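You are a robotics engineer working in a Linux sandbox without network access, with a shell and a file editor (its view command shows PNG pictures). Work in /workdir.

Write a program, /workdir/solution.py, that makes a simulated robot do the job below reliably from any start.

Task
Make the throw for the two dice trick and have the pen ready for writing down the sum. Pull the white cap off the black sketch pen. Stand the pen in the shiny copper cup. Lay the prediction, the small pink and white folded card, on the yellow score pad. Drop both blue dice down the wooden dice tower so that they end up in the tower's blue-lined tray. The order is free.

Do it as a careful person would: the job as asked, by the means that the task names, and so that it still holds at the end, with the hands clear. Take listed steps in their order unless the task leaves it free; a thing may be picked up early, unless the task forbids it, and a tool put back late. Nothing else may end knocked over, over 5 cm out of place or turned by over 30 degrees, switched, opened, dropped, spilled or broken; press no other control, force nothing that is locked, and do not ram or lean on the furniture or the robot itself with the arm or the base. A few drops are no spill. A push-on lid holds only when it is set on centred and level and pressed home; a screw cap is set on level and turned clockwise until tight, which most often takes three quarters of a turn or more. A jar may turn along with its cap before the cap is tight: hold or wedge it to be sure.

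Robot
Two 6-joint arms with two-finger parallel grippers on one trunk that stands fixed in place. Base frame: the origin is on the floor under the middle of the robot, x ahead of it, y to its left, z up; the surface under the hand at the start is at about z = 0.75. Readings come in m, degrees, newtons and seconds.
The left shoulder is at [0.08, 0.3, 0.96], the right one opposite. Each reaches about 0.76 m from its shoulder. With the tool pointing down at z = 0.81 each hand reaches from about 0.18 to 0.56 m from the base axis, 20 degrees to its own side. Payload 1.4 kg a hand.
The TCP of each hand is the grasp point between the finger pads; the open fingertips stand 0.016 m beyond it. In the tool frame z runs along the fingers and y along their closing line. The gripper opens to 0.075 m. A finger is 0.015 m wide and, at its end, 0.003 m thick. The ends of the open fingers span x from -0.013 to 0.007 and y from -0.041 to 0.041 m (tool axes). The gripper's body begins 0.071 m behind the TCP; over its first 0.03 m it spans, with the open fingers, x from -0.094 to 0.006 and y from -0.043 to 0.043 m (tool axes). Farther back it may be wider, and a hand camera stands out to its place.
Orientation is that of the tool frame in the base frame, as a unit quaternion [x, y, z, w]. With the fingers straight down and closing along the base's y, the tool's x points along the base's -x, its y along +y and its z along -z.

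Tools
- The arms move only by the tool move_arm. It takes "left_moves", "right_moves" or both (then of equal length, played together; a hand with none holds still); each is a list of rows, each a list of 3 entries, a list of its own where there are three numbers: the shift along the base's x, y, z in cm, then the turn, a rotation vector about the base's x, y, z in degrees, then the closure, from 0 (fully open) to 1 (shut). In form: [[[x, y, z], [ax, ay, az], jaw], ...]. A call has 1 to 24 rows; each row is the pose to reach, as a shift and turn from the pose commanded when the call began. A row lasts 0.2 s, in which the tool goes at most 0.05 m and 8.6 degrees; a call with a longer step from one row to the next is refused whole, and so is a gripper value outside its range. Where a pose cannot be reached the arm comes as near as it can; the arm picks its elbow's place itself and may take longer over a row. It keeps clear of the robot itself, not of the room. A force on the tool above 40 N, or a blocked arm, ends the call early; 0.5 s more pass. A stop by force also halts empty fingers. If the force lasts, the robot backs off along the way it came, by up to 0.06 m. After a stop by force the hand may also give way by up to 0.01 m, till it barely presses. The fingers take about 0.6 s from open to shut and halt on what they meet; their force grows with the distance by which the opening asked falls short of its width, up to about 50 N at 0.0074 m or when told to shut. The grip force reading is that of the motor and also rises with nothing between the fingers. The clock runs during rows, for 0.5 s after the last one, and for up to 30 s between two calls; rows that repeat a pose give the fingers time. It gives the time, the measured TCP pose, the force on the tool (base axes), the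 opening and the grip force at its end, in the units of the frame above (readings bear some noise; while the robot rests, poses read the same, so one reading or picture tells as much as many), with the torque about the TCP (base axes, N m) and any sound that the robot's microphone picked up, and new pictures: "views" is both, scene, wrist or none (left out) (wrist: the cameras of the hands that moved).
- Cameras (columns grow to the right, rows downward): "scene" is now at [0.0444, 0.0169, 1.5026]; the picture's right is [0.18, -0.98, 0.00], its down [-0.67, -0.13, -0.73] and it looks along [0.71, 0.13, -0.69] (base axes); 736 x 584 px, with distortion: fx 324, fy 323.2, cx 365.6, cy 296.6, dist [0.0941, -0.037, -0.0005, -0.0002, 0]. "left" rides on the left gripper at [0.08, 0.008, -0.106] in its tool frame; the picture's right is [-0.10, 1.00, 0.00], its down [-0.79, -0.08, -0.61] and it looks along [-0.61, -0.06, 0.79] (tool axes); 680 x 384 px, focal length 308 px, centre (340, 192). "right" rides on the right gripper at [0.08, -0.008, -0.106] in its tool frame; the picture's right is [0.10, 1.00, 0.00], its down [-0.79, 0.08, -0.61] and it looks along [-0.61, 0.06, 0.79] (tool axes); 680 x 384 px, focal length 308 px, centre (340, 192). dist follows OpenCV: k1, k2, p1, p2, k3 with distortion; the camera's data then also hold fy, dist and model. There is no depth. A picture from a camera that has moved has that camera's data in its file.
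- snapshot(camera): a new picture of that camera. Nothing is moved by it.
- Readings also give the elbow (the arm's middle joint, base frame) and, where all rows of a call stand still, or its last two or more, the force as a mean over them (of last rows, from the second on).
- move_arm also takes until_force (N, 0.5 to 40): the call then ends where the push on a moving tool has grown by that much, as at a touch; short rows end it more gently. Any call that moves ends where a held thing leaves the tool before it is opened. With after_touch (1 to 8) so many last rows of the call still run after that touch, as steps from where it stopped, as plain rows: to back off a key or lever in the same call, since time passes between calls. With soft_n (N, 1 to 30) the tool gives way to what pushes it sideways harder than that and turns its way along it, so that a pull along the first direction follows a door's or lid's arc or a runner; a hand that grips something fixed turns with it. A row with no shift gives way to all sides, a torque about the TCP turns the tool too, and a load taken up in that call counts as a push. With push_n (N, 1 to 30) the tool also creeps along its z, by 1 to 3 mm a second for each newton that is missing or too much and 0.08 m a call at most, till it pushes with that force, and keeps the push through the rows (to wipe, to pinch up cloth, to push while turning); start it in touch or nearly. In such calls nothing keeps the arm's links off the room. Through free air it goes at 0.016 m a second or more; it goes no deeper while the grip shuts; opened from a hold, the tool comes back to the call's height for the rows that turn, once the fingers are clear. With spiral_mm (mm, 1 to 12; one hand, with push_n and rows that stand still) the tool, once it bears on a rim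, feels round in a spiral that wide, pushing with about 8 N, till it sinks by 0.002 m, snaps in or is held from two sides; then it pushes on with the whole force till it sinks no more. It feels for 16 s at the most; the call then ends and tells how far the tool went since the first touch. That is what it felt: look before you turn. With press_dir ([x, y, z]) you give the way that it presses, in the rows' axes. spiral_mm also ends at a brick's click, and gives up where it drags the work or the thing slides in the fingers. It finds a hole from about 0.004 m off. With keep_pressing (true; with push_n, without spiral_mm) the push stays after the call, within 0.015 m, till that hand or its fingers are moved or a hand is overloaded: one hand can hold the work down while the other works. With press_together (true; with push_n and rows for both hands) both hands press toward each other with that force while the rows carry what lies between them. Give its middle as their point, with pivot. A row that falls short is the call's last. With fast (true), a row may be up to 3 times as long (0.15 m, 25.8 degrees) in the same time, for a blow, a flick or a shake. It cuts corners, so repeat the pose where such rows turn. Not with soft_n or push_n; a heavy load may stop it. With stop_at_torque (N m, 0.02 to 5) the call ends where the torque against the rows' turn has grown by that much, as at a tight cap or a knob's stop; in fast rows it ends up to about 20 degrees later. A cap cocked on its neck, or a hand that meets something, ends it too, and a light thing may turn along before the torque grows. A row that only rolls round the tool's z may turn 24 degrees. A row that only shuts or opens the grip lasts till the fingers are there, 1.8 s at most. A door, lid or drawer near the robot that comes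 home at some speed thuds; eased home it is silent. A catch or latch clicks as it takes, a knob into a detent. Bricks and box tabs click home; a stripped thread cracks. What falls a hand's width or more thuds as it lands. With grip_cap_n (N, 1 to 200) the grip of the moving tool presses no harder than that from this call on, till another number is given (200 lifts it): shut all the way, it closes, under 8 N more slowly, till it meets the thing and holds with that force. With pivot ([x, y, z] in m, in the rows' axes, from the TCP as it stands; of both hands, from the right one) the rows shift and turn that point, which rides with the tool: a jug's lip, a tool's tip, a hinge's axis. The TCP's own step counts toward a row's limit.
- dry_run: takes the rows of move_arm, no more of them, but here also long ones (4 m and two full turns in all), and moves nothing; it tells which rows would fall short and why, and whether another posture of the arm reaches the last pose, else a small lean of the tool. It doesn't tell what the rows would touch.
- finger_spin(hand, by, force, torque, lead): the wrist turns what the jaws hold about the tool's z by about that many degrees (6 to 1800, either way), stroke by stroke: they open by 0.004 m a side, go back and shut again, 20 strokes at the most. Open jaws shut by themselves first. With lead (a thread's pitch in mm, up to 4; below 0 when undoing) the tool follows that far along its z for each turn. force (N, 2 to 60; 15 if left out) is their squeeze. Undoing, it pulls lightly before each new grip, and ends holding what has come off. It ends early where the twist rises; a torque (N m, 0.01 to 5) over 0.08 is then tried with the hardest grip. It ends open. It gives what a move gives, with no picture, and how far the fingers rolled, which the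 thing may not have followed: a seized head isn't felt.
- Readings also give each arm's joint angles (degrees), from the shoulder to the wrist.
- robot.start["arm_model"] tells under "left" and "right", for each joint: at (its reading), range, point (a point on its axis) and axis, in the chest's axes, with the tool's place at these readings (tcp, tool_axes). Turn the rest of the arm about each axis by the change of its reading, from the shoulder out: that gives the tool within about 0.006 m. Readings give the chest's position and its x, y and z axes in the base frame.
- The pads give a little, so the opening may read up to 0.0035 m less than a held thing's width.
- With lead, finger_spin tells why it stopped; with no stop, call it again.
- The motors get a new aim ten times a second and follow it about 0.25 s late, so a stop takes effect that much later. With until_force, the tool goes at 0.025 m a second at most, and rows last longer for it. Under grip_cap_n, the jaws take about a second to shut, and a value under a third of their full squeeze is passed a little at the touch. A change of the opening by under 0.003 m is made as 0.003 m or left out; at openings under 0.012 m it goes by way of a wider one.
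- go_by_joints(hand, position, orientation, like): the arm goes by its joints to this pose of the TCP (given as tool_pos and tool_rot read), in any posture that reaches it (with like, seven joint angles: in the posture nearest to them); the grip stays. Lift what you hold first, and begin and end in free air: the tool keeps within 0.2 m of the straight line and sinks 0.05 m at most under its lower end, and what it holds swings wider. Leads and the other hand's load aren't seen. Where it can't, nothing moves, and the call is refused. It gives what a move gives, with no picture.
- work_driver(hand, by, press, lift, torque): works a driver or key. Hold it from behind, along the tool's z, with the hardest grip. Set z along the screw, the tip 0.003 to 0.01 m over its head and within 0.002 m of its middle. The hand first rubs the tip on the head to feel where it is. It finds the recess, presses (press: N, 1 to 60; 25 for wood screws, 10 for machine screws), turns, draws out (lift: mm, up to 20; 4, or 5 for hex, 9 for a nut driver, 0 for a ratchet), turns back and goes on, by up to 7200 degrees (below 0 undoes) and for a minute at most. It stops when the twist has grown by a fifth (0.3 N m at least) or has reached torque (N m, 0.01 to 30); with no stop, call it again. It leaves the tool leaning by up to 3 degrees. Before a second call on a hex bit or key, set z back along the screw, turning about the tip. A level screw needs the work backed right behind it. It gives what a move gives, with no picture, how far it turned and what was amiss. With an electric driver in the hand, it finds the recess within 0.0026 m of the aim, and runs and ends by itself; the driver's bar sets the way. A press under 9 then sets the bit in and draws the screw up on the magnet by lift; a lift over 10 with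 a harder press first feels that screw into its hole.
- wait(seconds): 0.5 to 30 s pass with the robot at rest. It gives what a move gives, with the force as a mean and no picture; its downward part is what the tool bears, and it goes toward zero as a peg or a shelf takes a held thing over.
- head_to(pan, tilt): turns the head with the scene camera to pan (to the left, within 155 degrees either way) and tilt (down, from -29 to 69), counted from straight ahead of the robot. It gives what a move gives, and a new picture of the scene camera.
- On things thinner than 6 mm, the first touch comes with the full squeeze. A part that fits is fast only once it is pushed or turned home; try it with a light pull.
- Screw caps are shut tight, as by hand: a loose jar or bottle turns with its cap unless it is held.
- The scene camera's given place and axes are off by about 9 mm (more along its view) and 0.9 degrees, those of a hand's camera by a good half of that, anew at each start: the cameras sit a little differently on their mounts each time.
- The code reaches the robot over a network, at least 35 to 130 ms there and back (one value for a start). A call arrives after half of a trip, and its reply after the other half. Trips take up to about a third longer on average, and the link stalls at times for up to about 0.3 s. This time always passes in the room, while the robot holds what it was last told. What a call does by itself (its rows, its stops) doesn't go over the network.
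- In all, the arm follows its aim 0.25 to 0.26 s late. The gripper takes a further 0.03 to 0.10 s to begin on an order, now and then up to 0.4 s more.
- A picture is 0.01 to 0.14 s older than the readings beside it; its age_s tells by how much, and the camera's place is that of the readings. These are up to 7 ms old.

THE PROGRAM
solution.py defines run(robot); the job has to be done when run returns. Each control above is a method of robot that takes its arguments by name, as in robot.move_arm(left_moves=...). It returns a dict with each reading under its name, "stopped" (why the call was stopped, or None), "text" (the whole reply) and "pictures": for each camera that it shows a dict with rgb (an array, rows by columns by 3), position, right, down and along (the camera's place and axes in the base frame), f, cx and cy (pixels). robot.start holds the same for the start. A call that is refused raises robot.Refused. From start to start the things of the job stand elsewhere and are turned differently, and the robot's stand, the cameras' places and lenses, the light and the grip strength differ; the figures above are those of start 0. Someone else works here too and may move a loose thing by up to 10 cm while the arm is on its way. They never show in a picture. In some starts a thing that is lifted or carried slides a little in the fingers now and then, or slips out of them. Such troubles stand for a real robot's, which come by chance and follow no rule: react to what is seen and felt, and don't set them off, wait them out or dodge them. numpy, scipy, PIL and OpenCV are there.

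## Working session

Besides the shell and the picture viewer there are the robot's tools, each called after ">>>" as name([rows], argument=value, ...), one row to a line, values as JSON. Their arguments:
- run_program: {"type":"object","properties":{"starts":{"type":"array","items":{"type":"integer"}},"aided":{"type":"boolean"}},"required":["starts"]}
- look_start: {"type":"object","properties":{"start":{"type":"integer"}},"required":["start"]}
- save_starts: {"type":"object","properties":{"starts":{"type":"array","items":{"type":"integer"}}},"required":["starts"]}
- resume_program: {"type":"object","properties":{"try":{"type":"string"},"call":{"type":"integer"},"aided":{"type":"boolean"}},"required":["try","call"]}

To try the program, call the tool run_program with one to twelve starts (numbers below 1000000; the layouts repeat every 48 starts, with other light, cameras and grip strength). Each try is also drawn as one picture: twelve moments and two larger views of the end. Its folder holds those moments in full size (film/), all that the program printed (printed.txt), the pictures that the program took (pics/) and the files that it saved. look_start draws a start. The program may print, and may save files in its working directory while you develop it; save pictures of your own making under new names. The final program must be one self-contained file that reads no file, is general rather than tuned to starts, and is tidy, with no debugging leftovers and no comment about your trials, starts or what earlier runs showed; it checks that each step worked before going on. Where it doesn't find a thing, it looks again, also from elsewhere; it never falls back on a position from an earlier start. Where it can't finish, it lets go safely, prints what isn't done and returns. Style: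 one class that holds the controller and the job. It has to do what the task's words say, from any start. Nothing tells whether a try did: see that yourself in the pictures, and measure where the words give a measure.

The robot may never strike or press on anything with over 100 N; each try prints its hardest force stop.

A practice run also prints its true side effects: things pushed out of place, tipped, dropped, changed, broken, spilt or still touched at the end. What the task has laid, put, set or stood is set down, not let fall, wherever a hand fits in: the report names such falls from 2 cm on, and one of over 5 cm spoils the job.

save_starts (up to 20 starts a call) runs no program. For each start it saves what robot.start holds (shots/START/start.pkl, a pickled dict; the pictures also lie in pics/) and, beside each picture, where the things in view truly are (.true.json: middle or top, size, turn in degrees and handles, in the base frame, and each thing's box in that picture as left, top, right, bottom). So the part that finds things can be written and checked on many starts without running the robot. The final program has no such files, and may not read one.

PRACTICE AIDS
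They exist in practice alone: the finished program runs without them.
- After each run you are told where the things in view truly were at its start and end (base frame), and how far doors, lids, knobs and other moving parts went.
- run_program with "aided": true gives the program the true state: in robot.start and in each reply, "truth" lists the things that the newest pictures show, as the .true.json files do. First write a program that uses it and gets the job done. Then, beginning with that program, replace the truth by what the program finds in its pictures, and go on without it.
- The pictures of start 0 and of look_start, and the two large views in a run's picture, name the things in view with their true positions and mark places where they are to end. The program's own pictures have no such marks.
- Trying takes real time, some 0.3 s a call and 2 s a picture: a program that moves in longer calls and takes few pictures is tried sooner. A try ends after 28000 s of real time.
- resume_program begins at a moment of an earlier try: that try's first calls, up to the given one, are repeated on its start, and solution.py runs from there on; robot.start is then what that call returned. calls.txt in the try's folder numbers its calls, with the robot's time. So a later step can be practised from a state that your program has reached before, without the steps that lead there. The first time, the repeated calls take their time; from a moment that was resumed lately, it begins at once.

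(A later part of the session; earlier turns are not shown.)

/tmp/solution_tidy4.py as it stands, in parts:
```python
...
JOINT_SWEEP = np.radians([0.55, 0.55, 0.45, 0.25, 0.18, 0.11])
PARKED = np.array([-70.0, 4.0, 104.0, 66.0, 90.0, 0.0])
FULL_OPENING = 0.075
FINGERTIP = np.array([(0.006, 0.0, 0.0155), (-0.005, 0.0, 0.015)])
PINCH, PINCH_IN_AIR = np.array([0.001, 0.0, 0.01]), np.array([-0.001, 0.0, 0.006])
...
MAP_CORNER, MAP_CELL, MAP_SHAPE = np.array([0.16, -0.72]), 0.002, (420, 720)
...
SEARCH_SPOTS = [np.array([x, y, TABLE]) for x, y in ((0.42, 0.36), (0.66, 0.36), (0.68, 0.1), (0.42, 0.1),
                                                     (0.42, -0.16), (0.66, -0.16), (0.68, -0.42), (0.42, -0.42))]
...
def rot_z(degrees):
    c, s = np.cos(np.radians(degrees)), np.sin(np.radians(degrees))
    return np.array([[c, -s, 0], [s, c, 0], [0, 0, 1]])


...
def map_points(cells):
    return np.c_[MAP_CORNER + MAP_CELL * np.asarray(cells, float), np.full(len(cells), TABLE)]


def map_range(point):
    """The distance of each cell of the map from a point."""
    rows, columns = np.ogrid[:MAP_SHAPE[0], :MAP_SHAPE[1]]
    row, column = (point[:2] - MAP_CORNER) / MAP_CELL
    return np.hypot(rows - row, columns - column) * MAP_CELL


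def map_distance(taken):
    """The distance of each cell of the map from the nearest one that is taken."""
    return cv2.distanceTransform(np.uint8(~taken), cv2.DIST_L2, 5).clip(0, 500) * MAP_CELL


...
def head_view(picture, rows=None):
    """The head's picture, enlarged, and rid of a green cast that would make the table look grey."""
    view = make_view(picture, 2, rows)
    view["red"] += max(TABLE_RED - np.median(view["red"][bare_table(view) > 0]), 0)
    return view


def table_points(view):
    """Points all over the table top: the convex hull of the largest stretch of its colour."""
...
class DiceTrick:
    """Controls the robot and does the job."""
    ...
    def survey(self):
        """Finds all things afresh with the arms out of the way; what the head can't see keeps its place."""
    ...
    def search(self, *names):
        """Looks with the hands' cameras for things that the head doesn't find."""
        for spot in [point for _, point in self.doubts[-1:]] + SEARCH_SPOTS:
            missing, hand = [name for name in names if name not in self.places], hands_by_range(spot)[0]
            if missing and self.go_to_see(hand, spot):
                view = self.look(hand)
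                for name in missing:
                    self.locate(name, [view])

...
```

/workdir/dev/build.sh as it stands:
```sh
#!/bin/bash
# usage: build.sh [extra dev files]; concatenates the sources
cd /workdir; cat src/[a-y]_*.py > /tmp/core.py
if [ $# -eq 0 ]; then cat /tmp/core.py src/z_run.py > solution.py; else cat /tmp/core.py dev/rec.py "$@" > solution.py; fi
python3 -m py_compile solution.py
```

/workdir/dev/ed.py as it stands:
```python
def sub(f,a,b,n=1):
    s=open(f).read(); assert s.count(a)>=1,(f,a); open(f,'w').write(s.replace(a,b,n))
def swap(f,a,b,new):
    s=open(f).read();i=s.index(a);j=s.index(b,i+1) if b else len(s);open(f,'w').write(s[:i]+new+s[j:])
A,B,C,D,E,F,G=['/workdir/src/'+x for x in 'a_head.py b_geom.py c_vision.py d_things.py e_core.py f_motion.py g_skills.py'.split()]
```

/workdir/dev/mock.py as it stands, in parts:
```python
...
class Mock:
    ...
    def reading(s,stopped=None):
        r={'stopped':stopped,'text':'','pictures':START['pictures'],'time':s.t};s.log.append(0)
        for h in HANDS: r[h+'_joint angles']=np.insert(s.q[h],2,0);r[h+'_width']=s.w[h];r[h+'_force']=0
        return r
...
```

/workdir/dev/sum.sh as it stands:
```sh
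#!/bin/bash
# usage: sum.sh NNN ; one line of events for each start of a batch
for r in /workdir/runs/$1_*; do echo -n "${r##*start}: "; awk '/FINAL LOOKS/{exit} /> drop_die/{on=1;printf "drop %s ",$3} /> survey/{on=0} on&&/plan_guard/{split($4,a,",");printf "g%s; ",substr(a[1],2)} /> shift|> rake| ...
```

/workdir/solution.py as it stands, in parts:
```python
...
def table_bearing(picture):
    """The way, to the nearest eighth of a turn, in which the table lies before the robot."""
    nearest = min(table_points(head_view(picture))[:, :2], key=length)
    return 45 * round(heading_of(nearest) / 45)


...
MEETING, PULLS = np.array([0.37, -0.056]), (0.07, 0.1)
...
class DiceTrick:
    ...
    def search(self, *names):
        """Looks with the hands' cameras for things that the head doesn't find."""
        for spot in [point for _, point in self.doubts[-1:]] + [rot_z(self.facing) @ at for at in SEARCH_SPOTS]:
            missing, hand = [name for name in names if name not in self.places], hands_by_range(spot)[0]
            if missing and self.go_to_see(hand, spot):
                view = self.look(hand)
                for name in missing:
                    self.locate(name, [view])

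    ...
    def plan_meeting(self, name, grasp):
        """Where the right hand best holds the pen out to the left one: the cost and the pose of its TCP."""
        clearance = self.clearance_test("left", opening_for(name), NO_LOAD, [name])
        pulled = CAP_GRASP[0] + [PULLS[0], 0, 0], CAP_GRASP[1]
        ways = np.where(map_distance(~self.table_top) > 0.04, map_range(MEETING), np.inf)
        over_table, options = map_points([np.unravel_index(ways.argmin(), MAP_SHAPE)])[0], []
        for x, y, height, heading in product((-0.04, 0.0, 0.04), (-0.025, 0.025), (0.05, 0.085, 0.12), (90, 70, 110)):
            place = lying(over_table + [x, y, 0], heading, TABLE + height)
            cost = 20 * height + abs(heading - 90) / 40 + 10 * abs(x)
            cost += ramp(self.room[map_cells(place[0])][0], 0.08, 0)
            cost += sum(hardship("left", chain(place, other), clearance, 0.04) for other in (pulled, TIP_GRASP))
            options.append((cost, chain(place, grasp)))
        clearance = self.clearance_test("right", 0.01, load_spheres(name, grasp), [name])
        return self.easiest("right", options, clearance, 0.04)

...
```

>>> run_program(starts=[45,93,141,189])

```text
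start 45: the program ran to its end; ended at 528 s after 209 calls; force stops 0; side effects: none; picture: runs/065_start45/film.png
truly, at the start (base frame, m): black sketch pen middle [0.283, 0.346, 0.755], turned -40.0 degrees; score pad middle [0.494, 0.526, 0.754], turned 111.0 degrees; blue die middle [0.359, 0.23, 0.759], turned 95.0 degrees; dice tower middle [0.748, 0.266, 0.865], turned -117.0 degrees; pen cap middle [0.24, 0.383, 0.755], turned -40.0 degrees; conjuring cup middle [0.168, 0.527, 0.79], turned 24.0 degrees; playing card middle [0.665, 0.617, 0.771], turned -38.0 degrees; playing card middle [0.665, 0.617, 0.77], turned -38.0 degrees; playing card middle [0.665, 0.617, 0.769], turned -38.0 degrees; playing card middle [0.665, 0.617, 0.771], turned -38.0 degrees; playing card middle [0.665, 0.617, 0.769], turned -38.0 degrees; playing card middle [0.664, 0.617, 0.768], turned -38.0 degrees; playing card middle [0.664, 0.617, 0.765], turned -38.0 degrees; playing card middle [0.665, 0.617, 0.766], turned -38.0 degrees; playing card middle [0.664, 0.617, 0.766], turned -38.0 degrees; playing card middle [0.664, 0.617, 0.763], turned -38.0 degrees
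truly, at the end (base frame, m): black sketch pen middle [0.165, 0.524, 0.818], turned -40.0 degrees; copper cup top [0.168, 0.527, 0.754], turned 24.0 degrees; folded card middle [0.503, 0.517, 0.758], turned 175.0 degrees; score pad middle [0.494, 0.526, 0.754], turned 111.0 degrees; blue die middle [0.718, 0.31, 0.765], turned 14.0 degrees; dice tower middle [0.748, 0.266, 0.865], turned -117.0 degrees; blue die middle [0.655, 0.311, 0.765], turned -165.0 degrees; dice tray middle [-0.17, 0.799, 0.769], turned -43.0 degrees; white die middle [-0.035, 0.884, 0.758], turned -33.0 degrees
truly, parts that move: folded card leaf turns from -50 (shut) to 120 (open) degrees: 0.3 at the start, 0.3 to 8.8 on the way, 0.9 at the end; paper drawer slides from 0 (shut) to 300 (open) mm: 0 at the start, 0 to 0 on the way, 0 at the end; card box tongue turns from 0 (shut) to 95 (open) degrees: -7 at the start, -7 to -7 on the way, -7 at the end; card box flap turns from 0 (shut) to 90 (open) degrees: 37 at the start, 37 to 37 on the way, 37 at the end; card box right tab turns from 90 (shut) to 95 (open) degrees: 80 at the start, 80 to 80 on the way, 80 at the end; number nine tile turns from 0 (shut) to 118 (open) degrees: -0 at the start, -0 to -0 on the way, -0 at the end; dice drawer slides from 0 (shut) to 300 (open) mm: 0 at the start, 0 to 0 on the way, 0 at the end; number eight tile turns from 0 (shut) to 118 (open) degrees: -0 at the start, -0 to -0 on the way, -0 at the end
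Done: both dice down the tower, into its tray
Done: the tower in its place
Done: the card on the pad
Done: the cap off the pen and the pen in the cup

start 93: the program ran to its end; ended at 542 s after 211 calls; force stops 0; side effects: none; picture: runs/065_start93/film.png
truly, at the start (base frame, m): black sketch pen middle [0.283, 0.346, 0.755], turned -40.0 degrees; score pad middle [0.494, 0.526, 0.754], turned 111.0 degrees; blue die middle [0.359, 0.23, 0.759], turned 95.0 degrees; dice tower middle [0.748, 0.266, 0.865], turned -117.0 degrees; pen cap middle [0.24, 0.383, 0.755], turned -40.0 degrees; conjuring cup middle [0.168, 0.527, 0.79], turned 24.0 degrees; playing card middle [0.665, 0.617, 0.771], turned -38.0 degrees; playing card middle [0.665, 0.617, 0.77], turned -38.0 degrees; playing card middle [0.665, 0.617, 0.769], turned -38.0 degrees; playing card middle [0.665, 0.617, 0.771], turned -38.0 degrees; playing card middle [0.665, 0.617, 0.769], turned -38.0 degrees; playing card middle [0.664, 0.617, 0.768], turned -38.0 degrees; playing card middle [0.664, 0.617, 0.765], turned -38.0 degrees; playing card middle [0.665, 0.617, 0.767], turned -38.0 degrees; playing card middle [0.665, 0.617, 0.766], turned -38.0 degrees; playing card middle [0.664, 0.617, 0.766], turned -38.0 degrees
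truly, at the end (base frame, m): black sketch pen middle [0.168, 0.525, 0.818], turned 179.0 degrees; copper cup top [0.168, 0.527, 0.754], turned 24.0 degrees; folded card middle [0.503, 0.515, 0.758], turned -176.0 degrees; score pad middle [0.494, 0.526, 0.754], turned 111.0 degrees; blue die middle [0.776, 0.262, 0.765], turned 83.0 degrees; dice tower middle [0.748, 0.266, 0.865], turned -117.0 degrees; blue die middle [0.697, 0.279, 0.765], turned -156.0 degrees; dice tray middle [-0.17, 0.799, 0.769], turned -43.0 degrees; white die middle [-0.035, 0.884, 0.758], turned -33.0 degrees
truly, parts that move: folded card leaf turns from -50 (shut) to 120 (open) degrees: 0.3 at the start, -2.6 to 0.9 on the way, 0.9 at the end; paper drawer slides from 0 (shut) to 300 (open) mm: 0 at the start, 0 to 0 on the way, 0 at the end; card box tongue turns from 0 (shut) to 95 (open) degrees: -7 at the start, -7 to -7 on the way, -7 at the end; card box flap turns from 0 (shut) to 90 (open) degrees: 37 at the start, 37 to 37 on the way, 37 at the end; card box right tab turns from 90 (shut) to 95 (open) degrees: 80 at the start, 80 to 80 on the way, 80 at the end; number nine tile turns from 0 (shut) to 118 (open) degrees: -0 at the start, -0 to -0 on the way, -0 at the end; dice drawer slides from 0 (shut) to 300 (open) mm: 0 at the start, 0 to 0 on the way, 0 at the end; number eight tile turns from 0 (shut) to 118 (open) degrees: -0 at the start, -0 to -0 on the way, -0 at the end
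Done: both dice down the tower, into its tray
Done: the tower in its place
Done: the card on the pad
Done: the cap off the pen and the pen in the cup

start 141: the program ran to its end; ended at 515 s after 204 calls; force stops 0; side effects: none; picture: runs/065_start141/film.png
truly, at the start (base frame, m): black sketch pen middle [0.283, 0.346, 0.755], turned -40.0 degrees; copper cup top [0.168, 0.527, 0.754], turned 24.0 degrees; score pad middle [0.494, 0.526, 0.754], turned 111.0 degrees; blue die middle [0.359, 0.23, 0.759], turned 95.0 degrees; dice tower middle [0.748, 0.266, 0.865], turned -117.0 degrees; pen cap middle [0.24, 0.383, 0.755], turned -40.0 degrees; conjuring cup middle [0.168, 0.527, 0.79], turned 24.0 degrees; playing card middle [0.665, 0.617, 0.771], turned -38.0 degrees; playing card middle [0.665, 0.617, 0.77], turned -38.0 degrees; playing card middle [0.665, 0.617, 0.769], turned -38.0 degrees; playing card middle [0.665, 0.617, 0.771], turned -38.0 degrees; playing card middle [0.665, 0.617, 0.769], turned -38.0 degrees; playing card middle [0.664, 0.617, 0.768], turned -38.0 degrees; playing card middle [0.664, 0.617, 0.765], turned -38.0 degrees; playing card middle [0.664, 0.617, 0.765], turned -38.0 degrees; playing card middle [0.665, 0.617, 0.767], turned -38.0 degrees
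truly, at the end (base frame, m): black sketch pen middle [0.167, 0.527, 0.818], turned -179.0 degrees; copper cup top [0.168, 0.527, 0.754], turned 24.0 degrees; folded card middle [0.507, 0.54, 0.758], turned -20.0 degrees; score pad middle [0.494, 0.526, 0.754], turned 111.0 degrees; blue die middle [0.678, 0.319, 0.765], turned -58.0 degrees; dice tower middle [0.748, 0.266, 0.865], turned -117.0 degrees; blue die middle [0.698, 0.255, 0.765], turned -162.0 degrees; dice tray middle [-0.17, 0.799, 0.769], turned -43.0 degrees; white die middle [-0.035, 0.884, 0.758], turned -33.0 degrees
truly, parts that move: folded card leaf turns from -50 (shut) to 120 (open) degrees: 0.3 at the start, -6.3 to 4.8 on the way, 0.2 at the end; paper drawer slides from 0 (shut) to 300 (open) mm: 0 at the start, 0 to 0 on the way, 0 at the end; card box right tab turns from 90 (shut) to 95 (open) degrees: 80 at the start, 80 to 80 on the way, 80 at the end; number nine tile turns from 0 (shut) to 118 (open) degrees: -0 at the start, -0 to -0 on the way, -0 at the end; dice drawer slides from 0 (shut) to 300 (open) mm: 0 at the start, 0 to 0 on the way, 0 at the end; number eight tile turns from 0 (shut) to 118 (open) degrees: -0 at the start, -0 to -0 on the way, -0 at the end; number seven tile turns from 0 (shut) to 118 (open) degrees: -0 at the start, -0 to -0 on the way, -0 at the end; card box tongue turns from 0 (shut) to 95 (open) degrees: -7 at the start, -7 to -7 on the way, -7 at the end
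Done: both dice down the tower, into its tray
Done: the tower in its place
Done: the card on the pad
Done: the cap off the pen and the pen in the cup

start 189: the program ran to its end; ended at 563 s after 223 calls; force stops 0; side effects: none; picture: runs/065_start189/film.png
truly, at the start (base frame, m): black sketch pen middle [0.283, 0.346, 0.755], turned -40.0 degrees; score pad middle [0.494, 0.526, 0.754], turned 111.0 degrees; blue die middle [0.359, 0.23, 0.759], turned 95.0 degrees; dice tower middle [0.748, 0.266, 0.865], turned -117.0 degrees; pen cap middle [0.24, 0.383, 0.755], turned -40.0 degrees; conjuring cup middle [0.168, 0.527, 0.79], turned 24.0 degrees; playing card middle [0.665, 0.617, 0.771], turned -38.0 degrees; playing card middle [0.665, 0.617, 0.77], turned -38.0 degrees; playing card middle [0.665, 0.617, 0.769], turned -38.0 degrees; playing card middle [0.665, 0.617, 0.771], turned -38.0 degrees; playing card middle [0.665, 0.617, 0.769], turned -38.0 degrees; playing card middle [0.664, 0.617, 0.768], turned -38.0 degrees; playing card middle [0.664, 0.617, 0.765], turned -38.0 degrees; playing card middle [0.665, 0.617, 0.767], turned -38.0 degrees; playing card middle [0.665, 0.617, 0.766], turned -38.0 degrees; playing card middle [0.664, 0.617, 0.766], turned -38.0 degrees
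truly, at the end (base frame, m): black sketch pen middle [0.143, 0.534, 0.816], turned 179.0 degrees; copper cup top [0.168, 0.527, 0.754], turned 24.0 degrees; folded card middle [0.488, 0.526, 0.758], turned 104.0 degrees; score pad middle [0.494, 0.526, 0.754], turned 111.0 degrees; blue die middle [0.663, 0.315, 0.765], turned 76.0 degrees; dice tower middle [0.748, 0.266, 0.865], turned -117.0 degrees; blue die middle [0.636, 0.288, 0.765], turned 161.0 degrees; dice tray middle [-0.17, 0.799, 0.769], turned -43.0 degrees; white die middle [-0.035, 0.884, 0.758], turned -33.0 degrees
truly, parts that move: folded card leaf turns from -50 (shut) to 120 (open) degrees: 0.3 at the start, -1.9 to 4.7 on the way, 0.6 at the end; paper drawer slides from 0 (shut) to 300 (open) mm: 0 at the start, 0 to 0 on the way, 0 at the end; card box tongue turns from 0 (shut) to 95 (open) degrees: -7 at the start, -7 to -7 on the way, -7 at the end; card box flap turns from 0 (shut) to 90 (open) degrees: 37 at the start, 37 to 37 on the way, 37 at the end; card box right tab turns from 90 (shut) to 95 (open) degrees: 80 at the start, 80 to 80 on the way, 80 at the end; number nine tile turns from 0 (shut) to 118 (open) degrees: -0 at the start, -0 to -0 on the way, -0 at the end; dice drawer slides from 0 (shut) to 300 (open) mm: 0 at the start, 0 to 0 on the way, 0 at the end; number eight tile turns from 0 (shut) to 118 (open) degrees: -0 at the start, -0 to -0 on the way, -0 at the end
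Setback: the card has been moved
Done: both dice down the tower, into its tray
Done: the tower in its place
Done: the card on the pad
Done: the cap off the pen and the pen in the cup
```

View /workdir/runs/065_start189/film.png

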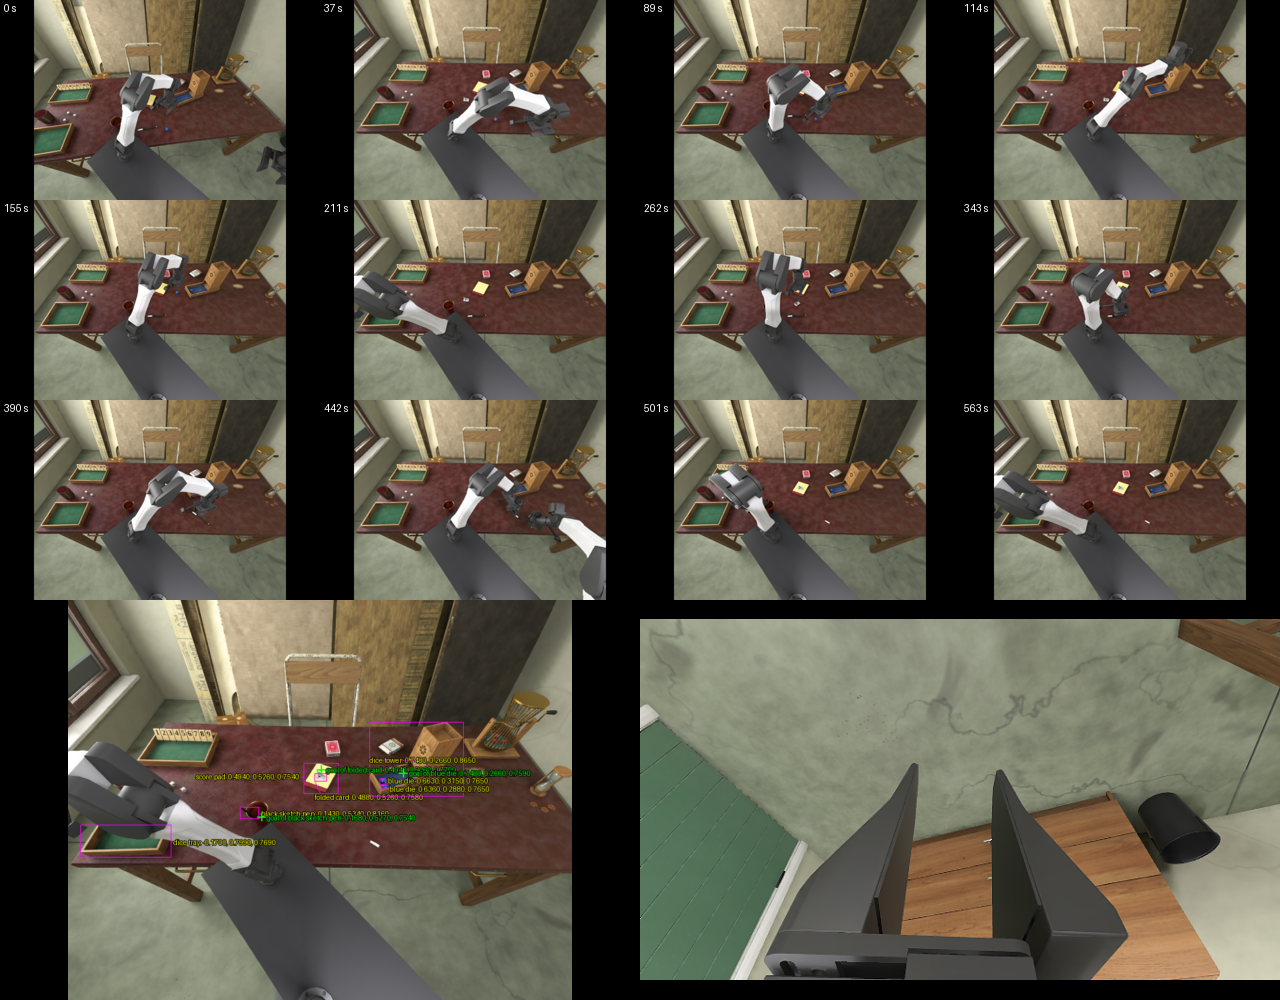

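```bash
cd /workdir; dev/sum.sh 065; for s in 45 93 141 189; do echo == $s; awk '/> survey/{n++} n==2&&/locate/' runs/065_start$s/dev.txt | head -7 | cut -c1-110; done; dev/build.sh; awk 'length>120' solution.py | wc -l
cat > dev/t_reg.py <<'E'
import sys,glob,json,pickle,importlib.util,cv2,numpy as np,resource
def load(p,n):
    sp=importlib.util.spec_from_file_location(n,p);m=importlib.util.module_from_spec(sp);sp.loader.exec_module(m);return m
OLD,NEW=load('/tmp/solution_tidy4.py','old'),load('/workdir/solution.py','new')
START=pickle.load(open('/workdir/shots/1/start.pkl','rb'))
def pic(f):
    p=json.load(open(f[:-4]+'.json'));p['rgb']=cv2.imread(f)[...,::-1].copy();return p
def surv(m,back,now):
    class R:
        start=START
        def snapshot(s,camera): return {'pictures':{'scene':now}}
    t=m.DiceTrick(R());t.reading=dict(START)
    for h in m.HANDS: t.reading[h+'_joint angles']=np.insert(m.PARKED,2,0)
    t.backdrop=m.head_view(back);t.given_head=t.backdrop['at'],t.backdrop['axes'];t.table=m.table_points(t.backdrop);t.survey();return t
dirs=[d for p in sys.argv[1:] for d in sorted(glob.glob(f'/workdir/runs/{p}_start*')) if not d.endswith('start45')]
for d in dirs:
    fs=sorted(glob.glob(d+'/pics/*_scene.png'));out=[]
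    for f in (fs[2],fs[-1]):
        a,b=surv(OLD,pic(fs[1]),pic(f)),surv(NEW,pic(fs[1]),pic(f))
        for n in set(a.places)|set(b.places):
            if n not in a.places or n not in b.places: out.append(f"{f[-13:-10]} {n} only {'old' if n in a.places else 'new'} {(a.places.get(n) or b.places.get(n))[0].round(2)}")
            elif (e:=np.linalg.norm(a.places[n][0]-b.places[n][0]))>0.004: out.append(f'{f[-13:-10]} {n} {e:.3f}')
    ways=np.where(NEW.map_distance(~b.table_top)>0.04,NEW.map_range(NEW.MEETING),np.inf)
    print(d.split('/')[-1],'facing',NEW.table_bearing(pic(fs[0])),'meet',round(ways.min(),3),out,flush=True)
E
(timeout 280 python3 dev/t_reg.py 062 > /tmp/r1.txt & timeout 280 python3 dev/t_reg.py 063 > /tmp/r2.txt; wait); cat /tmp/r1.txt /tmp/r2.txt
```

```text
141: drop left ginf; drop left ginf; shift pen; | counts  | stand 1
189: drop left ginf; drop left ginf; TROUBLE the card has been moved #90; shift pen; | counts  | stand 0.2573 0.7422
45: drop left ginf; drop left ginf; shift pen; | counts  | stand 0.9862
93: drop left ginf; drop left ginf; shift pen; | counts  | stand 1
== 45
  locate tower [view18] -> True [744, 269, 750]h-119 q=0.76 #18 3.9s
  locate cup [view18] -> True [165, 524, 750]h0 q=0.83 #18 0.1s
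  locate pad [view18] -> True [512, 538, 750]h112 q=0.86 #18 0.3s
  locate first die [view18] -> True [358, 231, 750]h86 q=0.83 #18 0.6s
  locate second die [view18] -> True [560, 393, 750]h14 q=0.80 #18 0.5s
  locate pen [view18] -> True [330, 307, 750]h139 q=0.67 #18 2.1s
  locate card [view18] -> True [321, 526, 750]h128 q=0.81 #18 0.9s
== 93
  locate tower [view18] -> True [752, 271, 750]h-121 q=0.72 #18 3.7s
  locate cup [view18] -> True [171, 537, 750]h0 q=0.81 #18 0.1s
  locate pad [view18] -> True [518, 544, 750]h112 q=0.89 #18 0.3s
  locate first die [view18] -> True [362, 234, 750]h87 q=0.84 #18 0.5s
  locate second die [view18] -> True [567, 397, 750]h12 q=0.82 #18 0.4s
  locate pen [view18] -> True [334, 310, 750]h139 q=0.67 #18 1.9s
  locate card [view18] -> True [327, 532, 750]h124 q=0.79 #18 0.9s
== 141
  locate tower [view18] -> True [743, 270, 750]h-119 q=0.68 #18 2.8s
  locate cup [view18] -> True [166, 529, 750]h0 q=0.80 #18 0.1s
  locate pad [view18] -> True [512, 540, 750]h111 q=0.84 #18 0.3s
  locate first die [view18] -> True [360, 233, 750]h1 q=0.83 #18 0.4s
  locate second die [view18] -> True [560, 394, 750]h34 q=0.73 #18 0.3s
  locate pen [view18] -> True [332, 307, 750]h139 q=0.64 #18 2.2s
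  locate card [view18] -> True [322, 528, 750]h122 q=0.77 #18 1.0s
== 189
  locate tower [view18] -> True [747, 265, 750]h-120 q=0.74 #18 3.2s
  locate cup [view18] -> True [170, 525, 750]h0 q=0.82 #18 0.1s
  locate pad [view18] -> True [516, 536, 750]h111 q=0.89 #18 0.3s
  locate first die [view18] -> True [361, 231, 750]h-4 q=0.81 #18 0.6s
  locate second die [view18] -> True [564, 390, 750]h11 q=0.81 #18 0.6s
  locate pen [view18] -> True [334, 305, 750]h139 q=0.69 #18 2.2s
  locate card [view18] -> True [326, 524, 750]h-55 q=0.76 #18 1.0s
0
062_start33631 facing 0 meet 0.0 []
062_start38401 facing 0 meet 0.0 []
062_start38402 facing 0 meet 0.0 []
062_start38403 facing 0 meet 0.0 []
062_start38404 facing 0 meet 0.0 []
062_start38405 facing 0 meet 0.0 []
062_start38406 facing 0 meet 0.0 []
063_start38409 facing 0 meet 0.0 []
063_start38410 facing 0 meet 0.0 []
063_start38411 facing 0 meet 0.0 []
063_start38412 facing 0 meet 0.0 []
063_start38413 facing 0 meet 0.0 []
063_start38414 facing 0 meet 0.0 []
063_start38415 facing 0 meet 0.0 []
```

```bash
cd /workdir; cat > /tmp/e2.py <<'E'
exec(open('/workdir/dev/ed.py').read())
sub(A,'''PARKED = np.array([-70.0, 4.0, 104.0, 66.0, 90.0, 0.0])
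TUCKED = np.array([-132.0, 30.0, 52.0, 78.0, 90.0, 0.0])
''','''PARKED = np.array([-70.0, 4.0, 104.0, 66.0, 90.0, 0.0])
TUCKED = np.array([-132.0, 30.0, 52.0, 78.0, 90.0, 0.0])  # where an arm waits if the table lies to its side
''')
sub(G,'''        ways = np.where(map_distance(~self.table_top) > 0.04, map_range(MEETING), np.inf)
        over_table, options = map_points([np.unravel_index(ways.argmin(), MAP_SHAPE)])[0], []
''','''        ranges = np.where(map_distance(~self.table_top) > 0.04, map_range(MEETING), np.inf)
        over_table, options = map_points([np.unravel_index(ranges.argmin(), MAP_SHAPE)])[0], []
''')
sub(E,'''        for spot in [point for _, point in self.doubts[-1:]] + [rot_z(self.facing) @ at for at in SEARCH_SPOTS]:''','''        for spot in [point for _, point in self.doubts[-1:]] + [rot_z(self.facing) @ at for at in SEARCH_SPOTS]:''') if "doubts[-1:]" in open(E).read() else None
E
python3 /tmp/e2.py; dev/build.sh; awk 'length>120' solution.py | wc -l; diff /tmp/solution_tidy4.py solution.py; grep -n "open(\|pickle\|truth\|print(" solution.py; python3 -m pyflakes solution.py 2>&1 | head; cp solution.py dev/solution_tidy5.py
```

```text
0
36a37
> TUCKED = np.array([-132.0, 30.0, 52.0, 78.0, 90.0, 0.0])  # where an arm waits if the table lies to its side
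44c45,46
< TRUNK = [(np.array([0.0, 0.0, 0.8]), np.eye(3), np.array([0.17, 0.45, 0.078]), 0.0),
---
> DECK_MIDDLE, DECK_HALF = np.array([0.0, 0.0, 0.8]), np.array([0.17, 0.45, 0.078])
> TRUNK = [(DECK_MIDDLE, np.eye(3), DECK_HALF, 0.0),
58c60
< MAP_CORNER, MAP_CELL, MAP_SHAPE = np.array([0.16, -0.72]), 0.002, (420, 720)
---
> MAP_CORNER, MAP_CELL, MAP_SHAPE = np.array([0.0, -0.8]), 0.002, (500, 800)
403a406,411
> def table_bearing(picture):
>     """The way, to the nearest eighth of a turn, in which the table lies before the robot."""
>     nearest = min(table_points(head_view(picture))[:, :2], key=length)
>     return 45 * round(heading_of(nearest) / 45)
> 
> 
783c791
< PULLS = (0.07, 0.1)
---
> MEETING, PULLS = np.array([0.37, -0.056]), (0.07, 0.1)
821a830
>         self.facing, self.parked = 0, {hand: PARKED for hand in HANDS}
927a937
>         self.facing = table_bearing(self.reading["pictures"]["scene"])
929,930c939,942
<             self.drive(hand, [solve(hand, np.array([0.27, 0.3 * SIDE[hand], 0.93]), tool_axes(0)), PARKED])
<         self.reading = self.robot.head_to(pan=0, tilt=55)
---
>             way = [TUCKED * [0, 1, 1, 1, 1, 1], TUCKED] if SIDE[hand] * self.facing > 0 else [PARKED]
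>             self.parked[hand] = way[-1]
>             self.drive(hand, [solve(hand, np.array([0.27, 0.3 * SIDE[hand], 0.93]), tool_axes(0)), *way])
>         self.reading = self.robot.head_to(pan=self.facing, tilt=55)
950a963,964
>         if own is None:
>             paint(view["valid"], view, [DECK_MIDDLE + box(-DECK_HALF, DECK_HALF)], 0, 3)
1033c1047
<         self.work_area = (map_distance(~seen) > 0.02) & (map_range(np.array([0.35, 0.0])) < 0.57)
---
>         self.work_area = (map_distance(~seen) > 0.02) & (map_range(0.35 * rot_z(self.facing)[:, 0]) < 0.57)
1056c1070
<                 glare = max(np.sin(np.radians(heading)), 0) * (tilt + 25) / 30
---
>                 glare = max(np.sin(np.radians(heading - self.facing)), 0) * (tilt + 25) / 30
1101c1115
<         for spot in [point for _, point in self.doubts[-1:]] + SEARCH_SPOTS:
---
>         for spot in [point for _, point in self.doubts[-1:]] + [rot_z(self.facing) @ at for at in SEARCH_SPOTS]:
1263,1264c1277,1278
<         if np.abs(self.joints(hand) - PARKED).max() > 8:
<             self.cross(hand, PARKED)
---
>         if np.abs(self.joints(hand) - self.parked[hand]).max() > 8:
>             self.cross(hand, self.parked[hand])
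1685,1688c1699,1703
<         options = []
<         for x, y, height, heading in product((0.33, 0.37, 0.41), (-0.08, -0.03), (0.05, 0.085, 0.12), (90, 70, 110)):
<             place = lying((x, y), heading, TABLE + height)
<             cost = 20 * height + abs(heading - 90) / 40 + 10 * abs(x - 0.37)
---
>         ranges = np.where(map_distance(~self.table_top) > 0.04, map_range(MEETING), np.inf)
>         over_table, options = map_points([np.unravel_index(ranges.argmin(), MAP_SHAPE)])[0], []
>         for x, y, height, heading in product((-0.04, 0.0, 0.04), (-0.025, 0.025), (0.05, 0.085, 0.12), (90, 70, 110)):
>             place = lying(over_table + [x, y, 0], heading, TABLE + height)
>             cost = 20 * height + abs(heading - 90) / 40 + 10 * abs(x)
1873:            print("Setback:", trouble)
1908:            print("Done:" if self.done.get(part) else "NOT done:", part)
python3.13: No module named pyflakes
```

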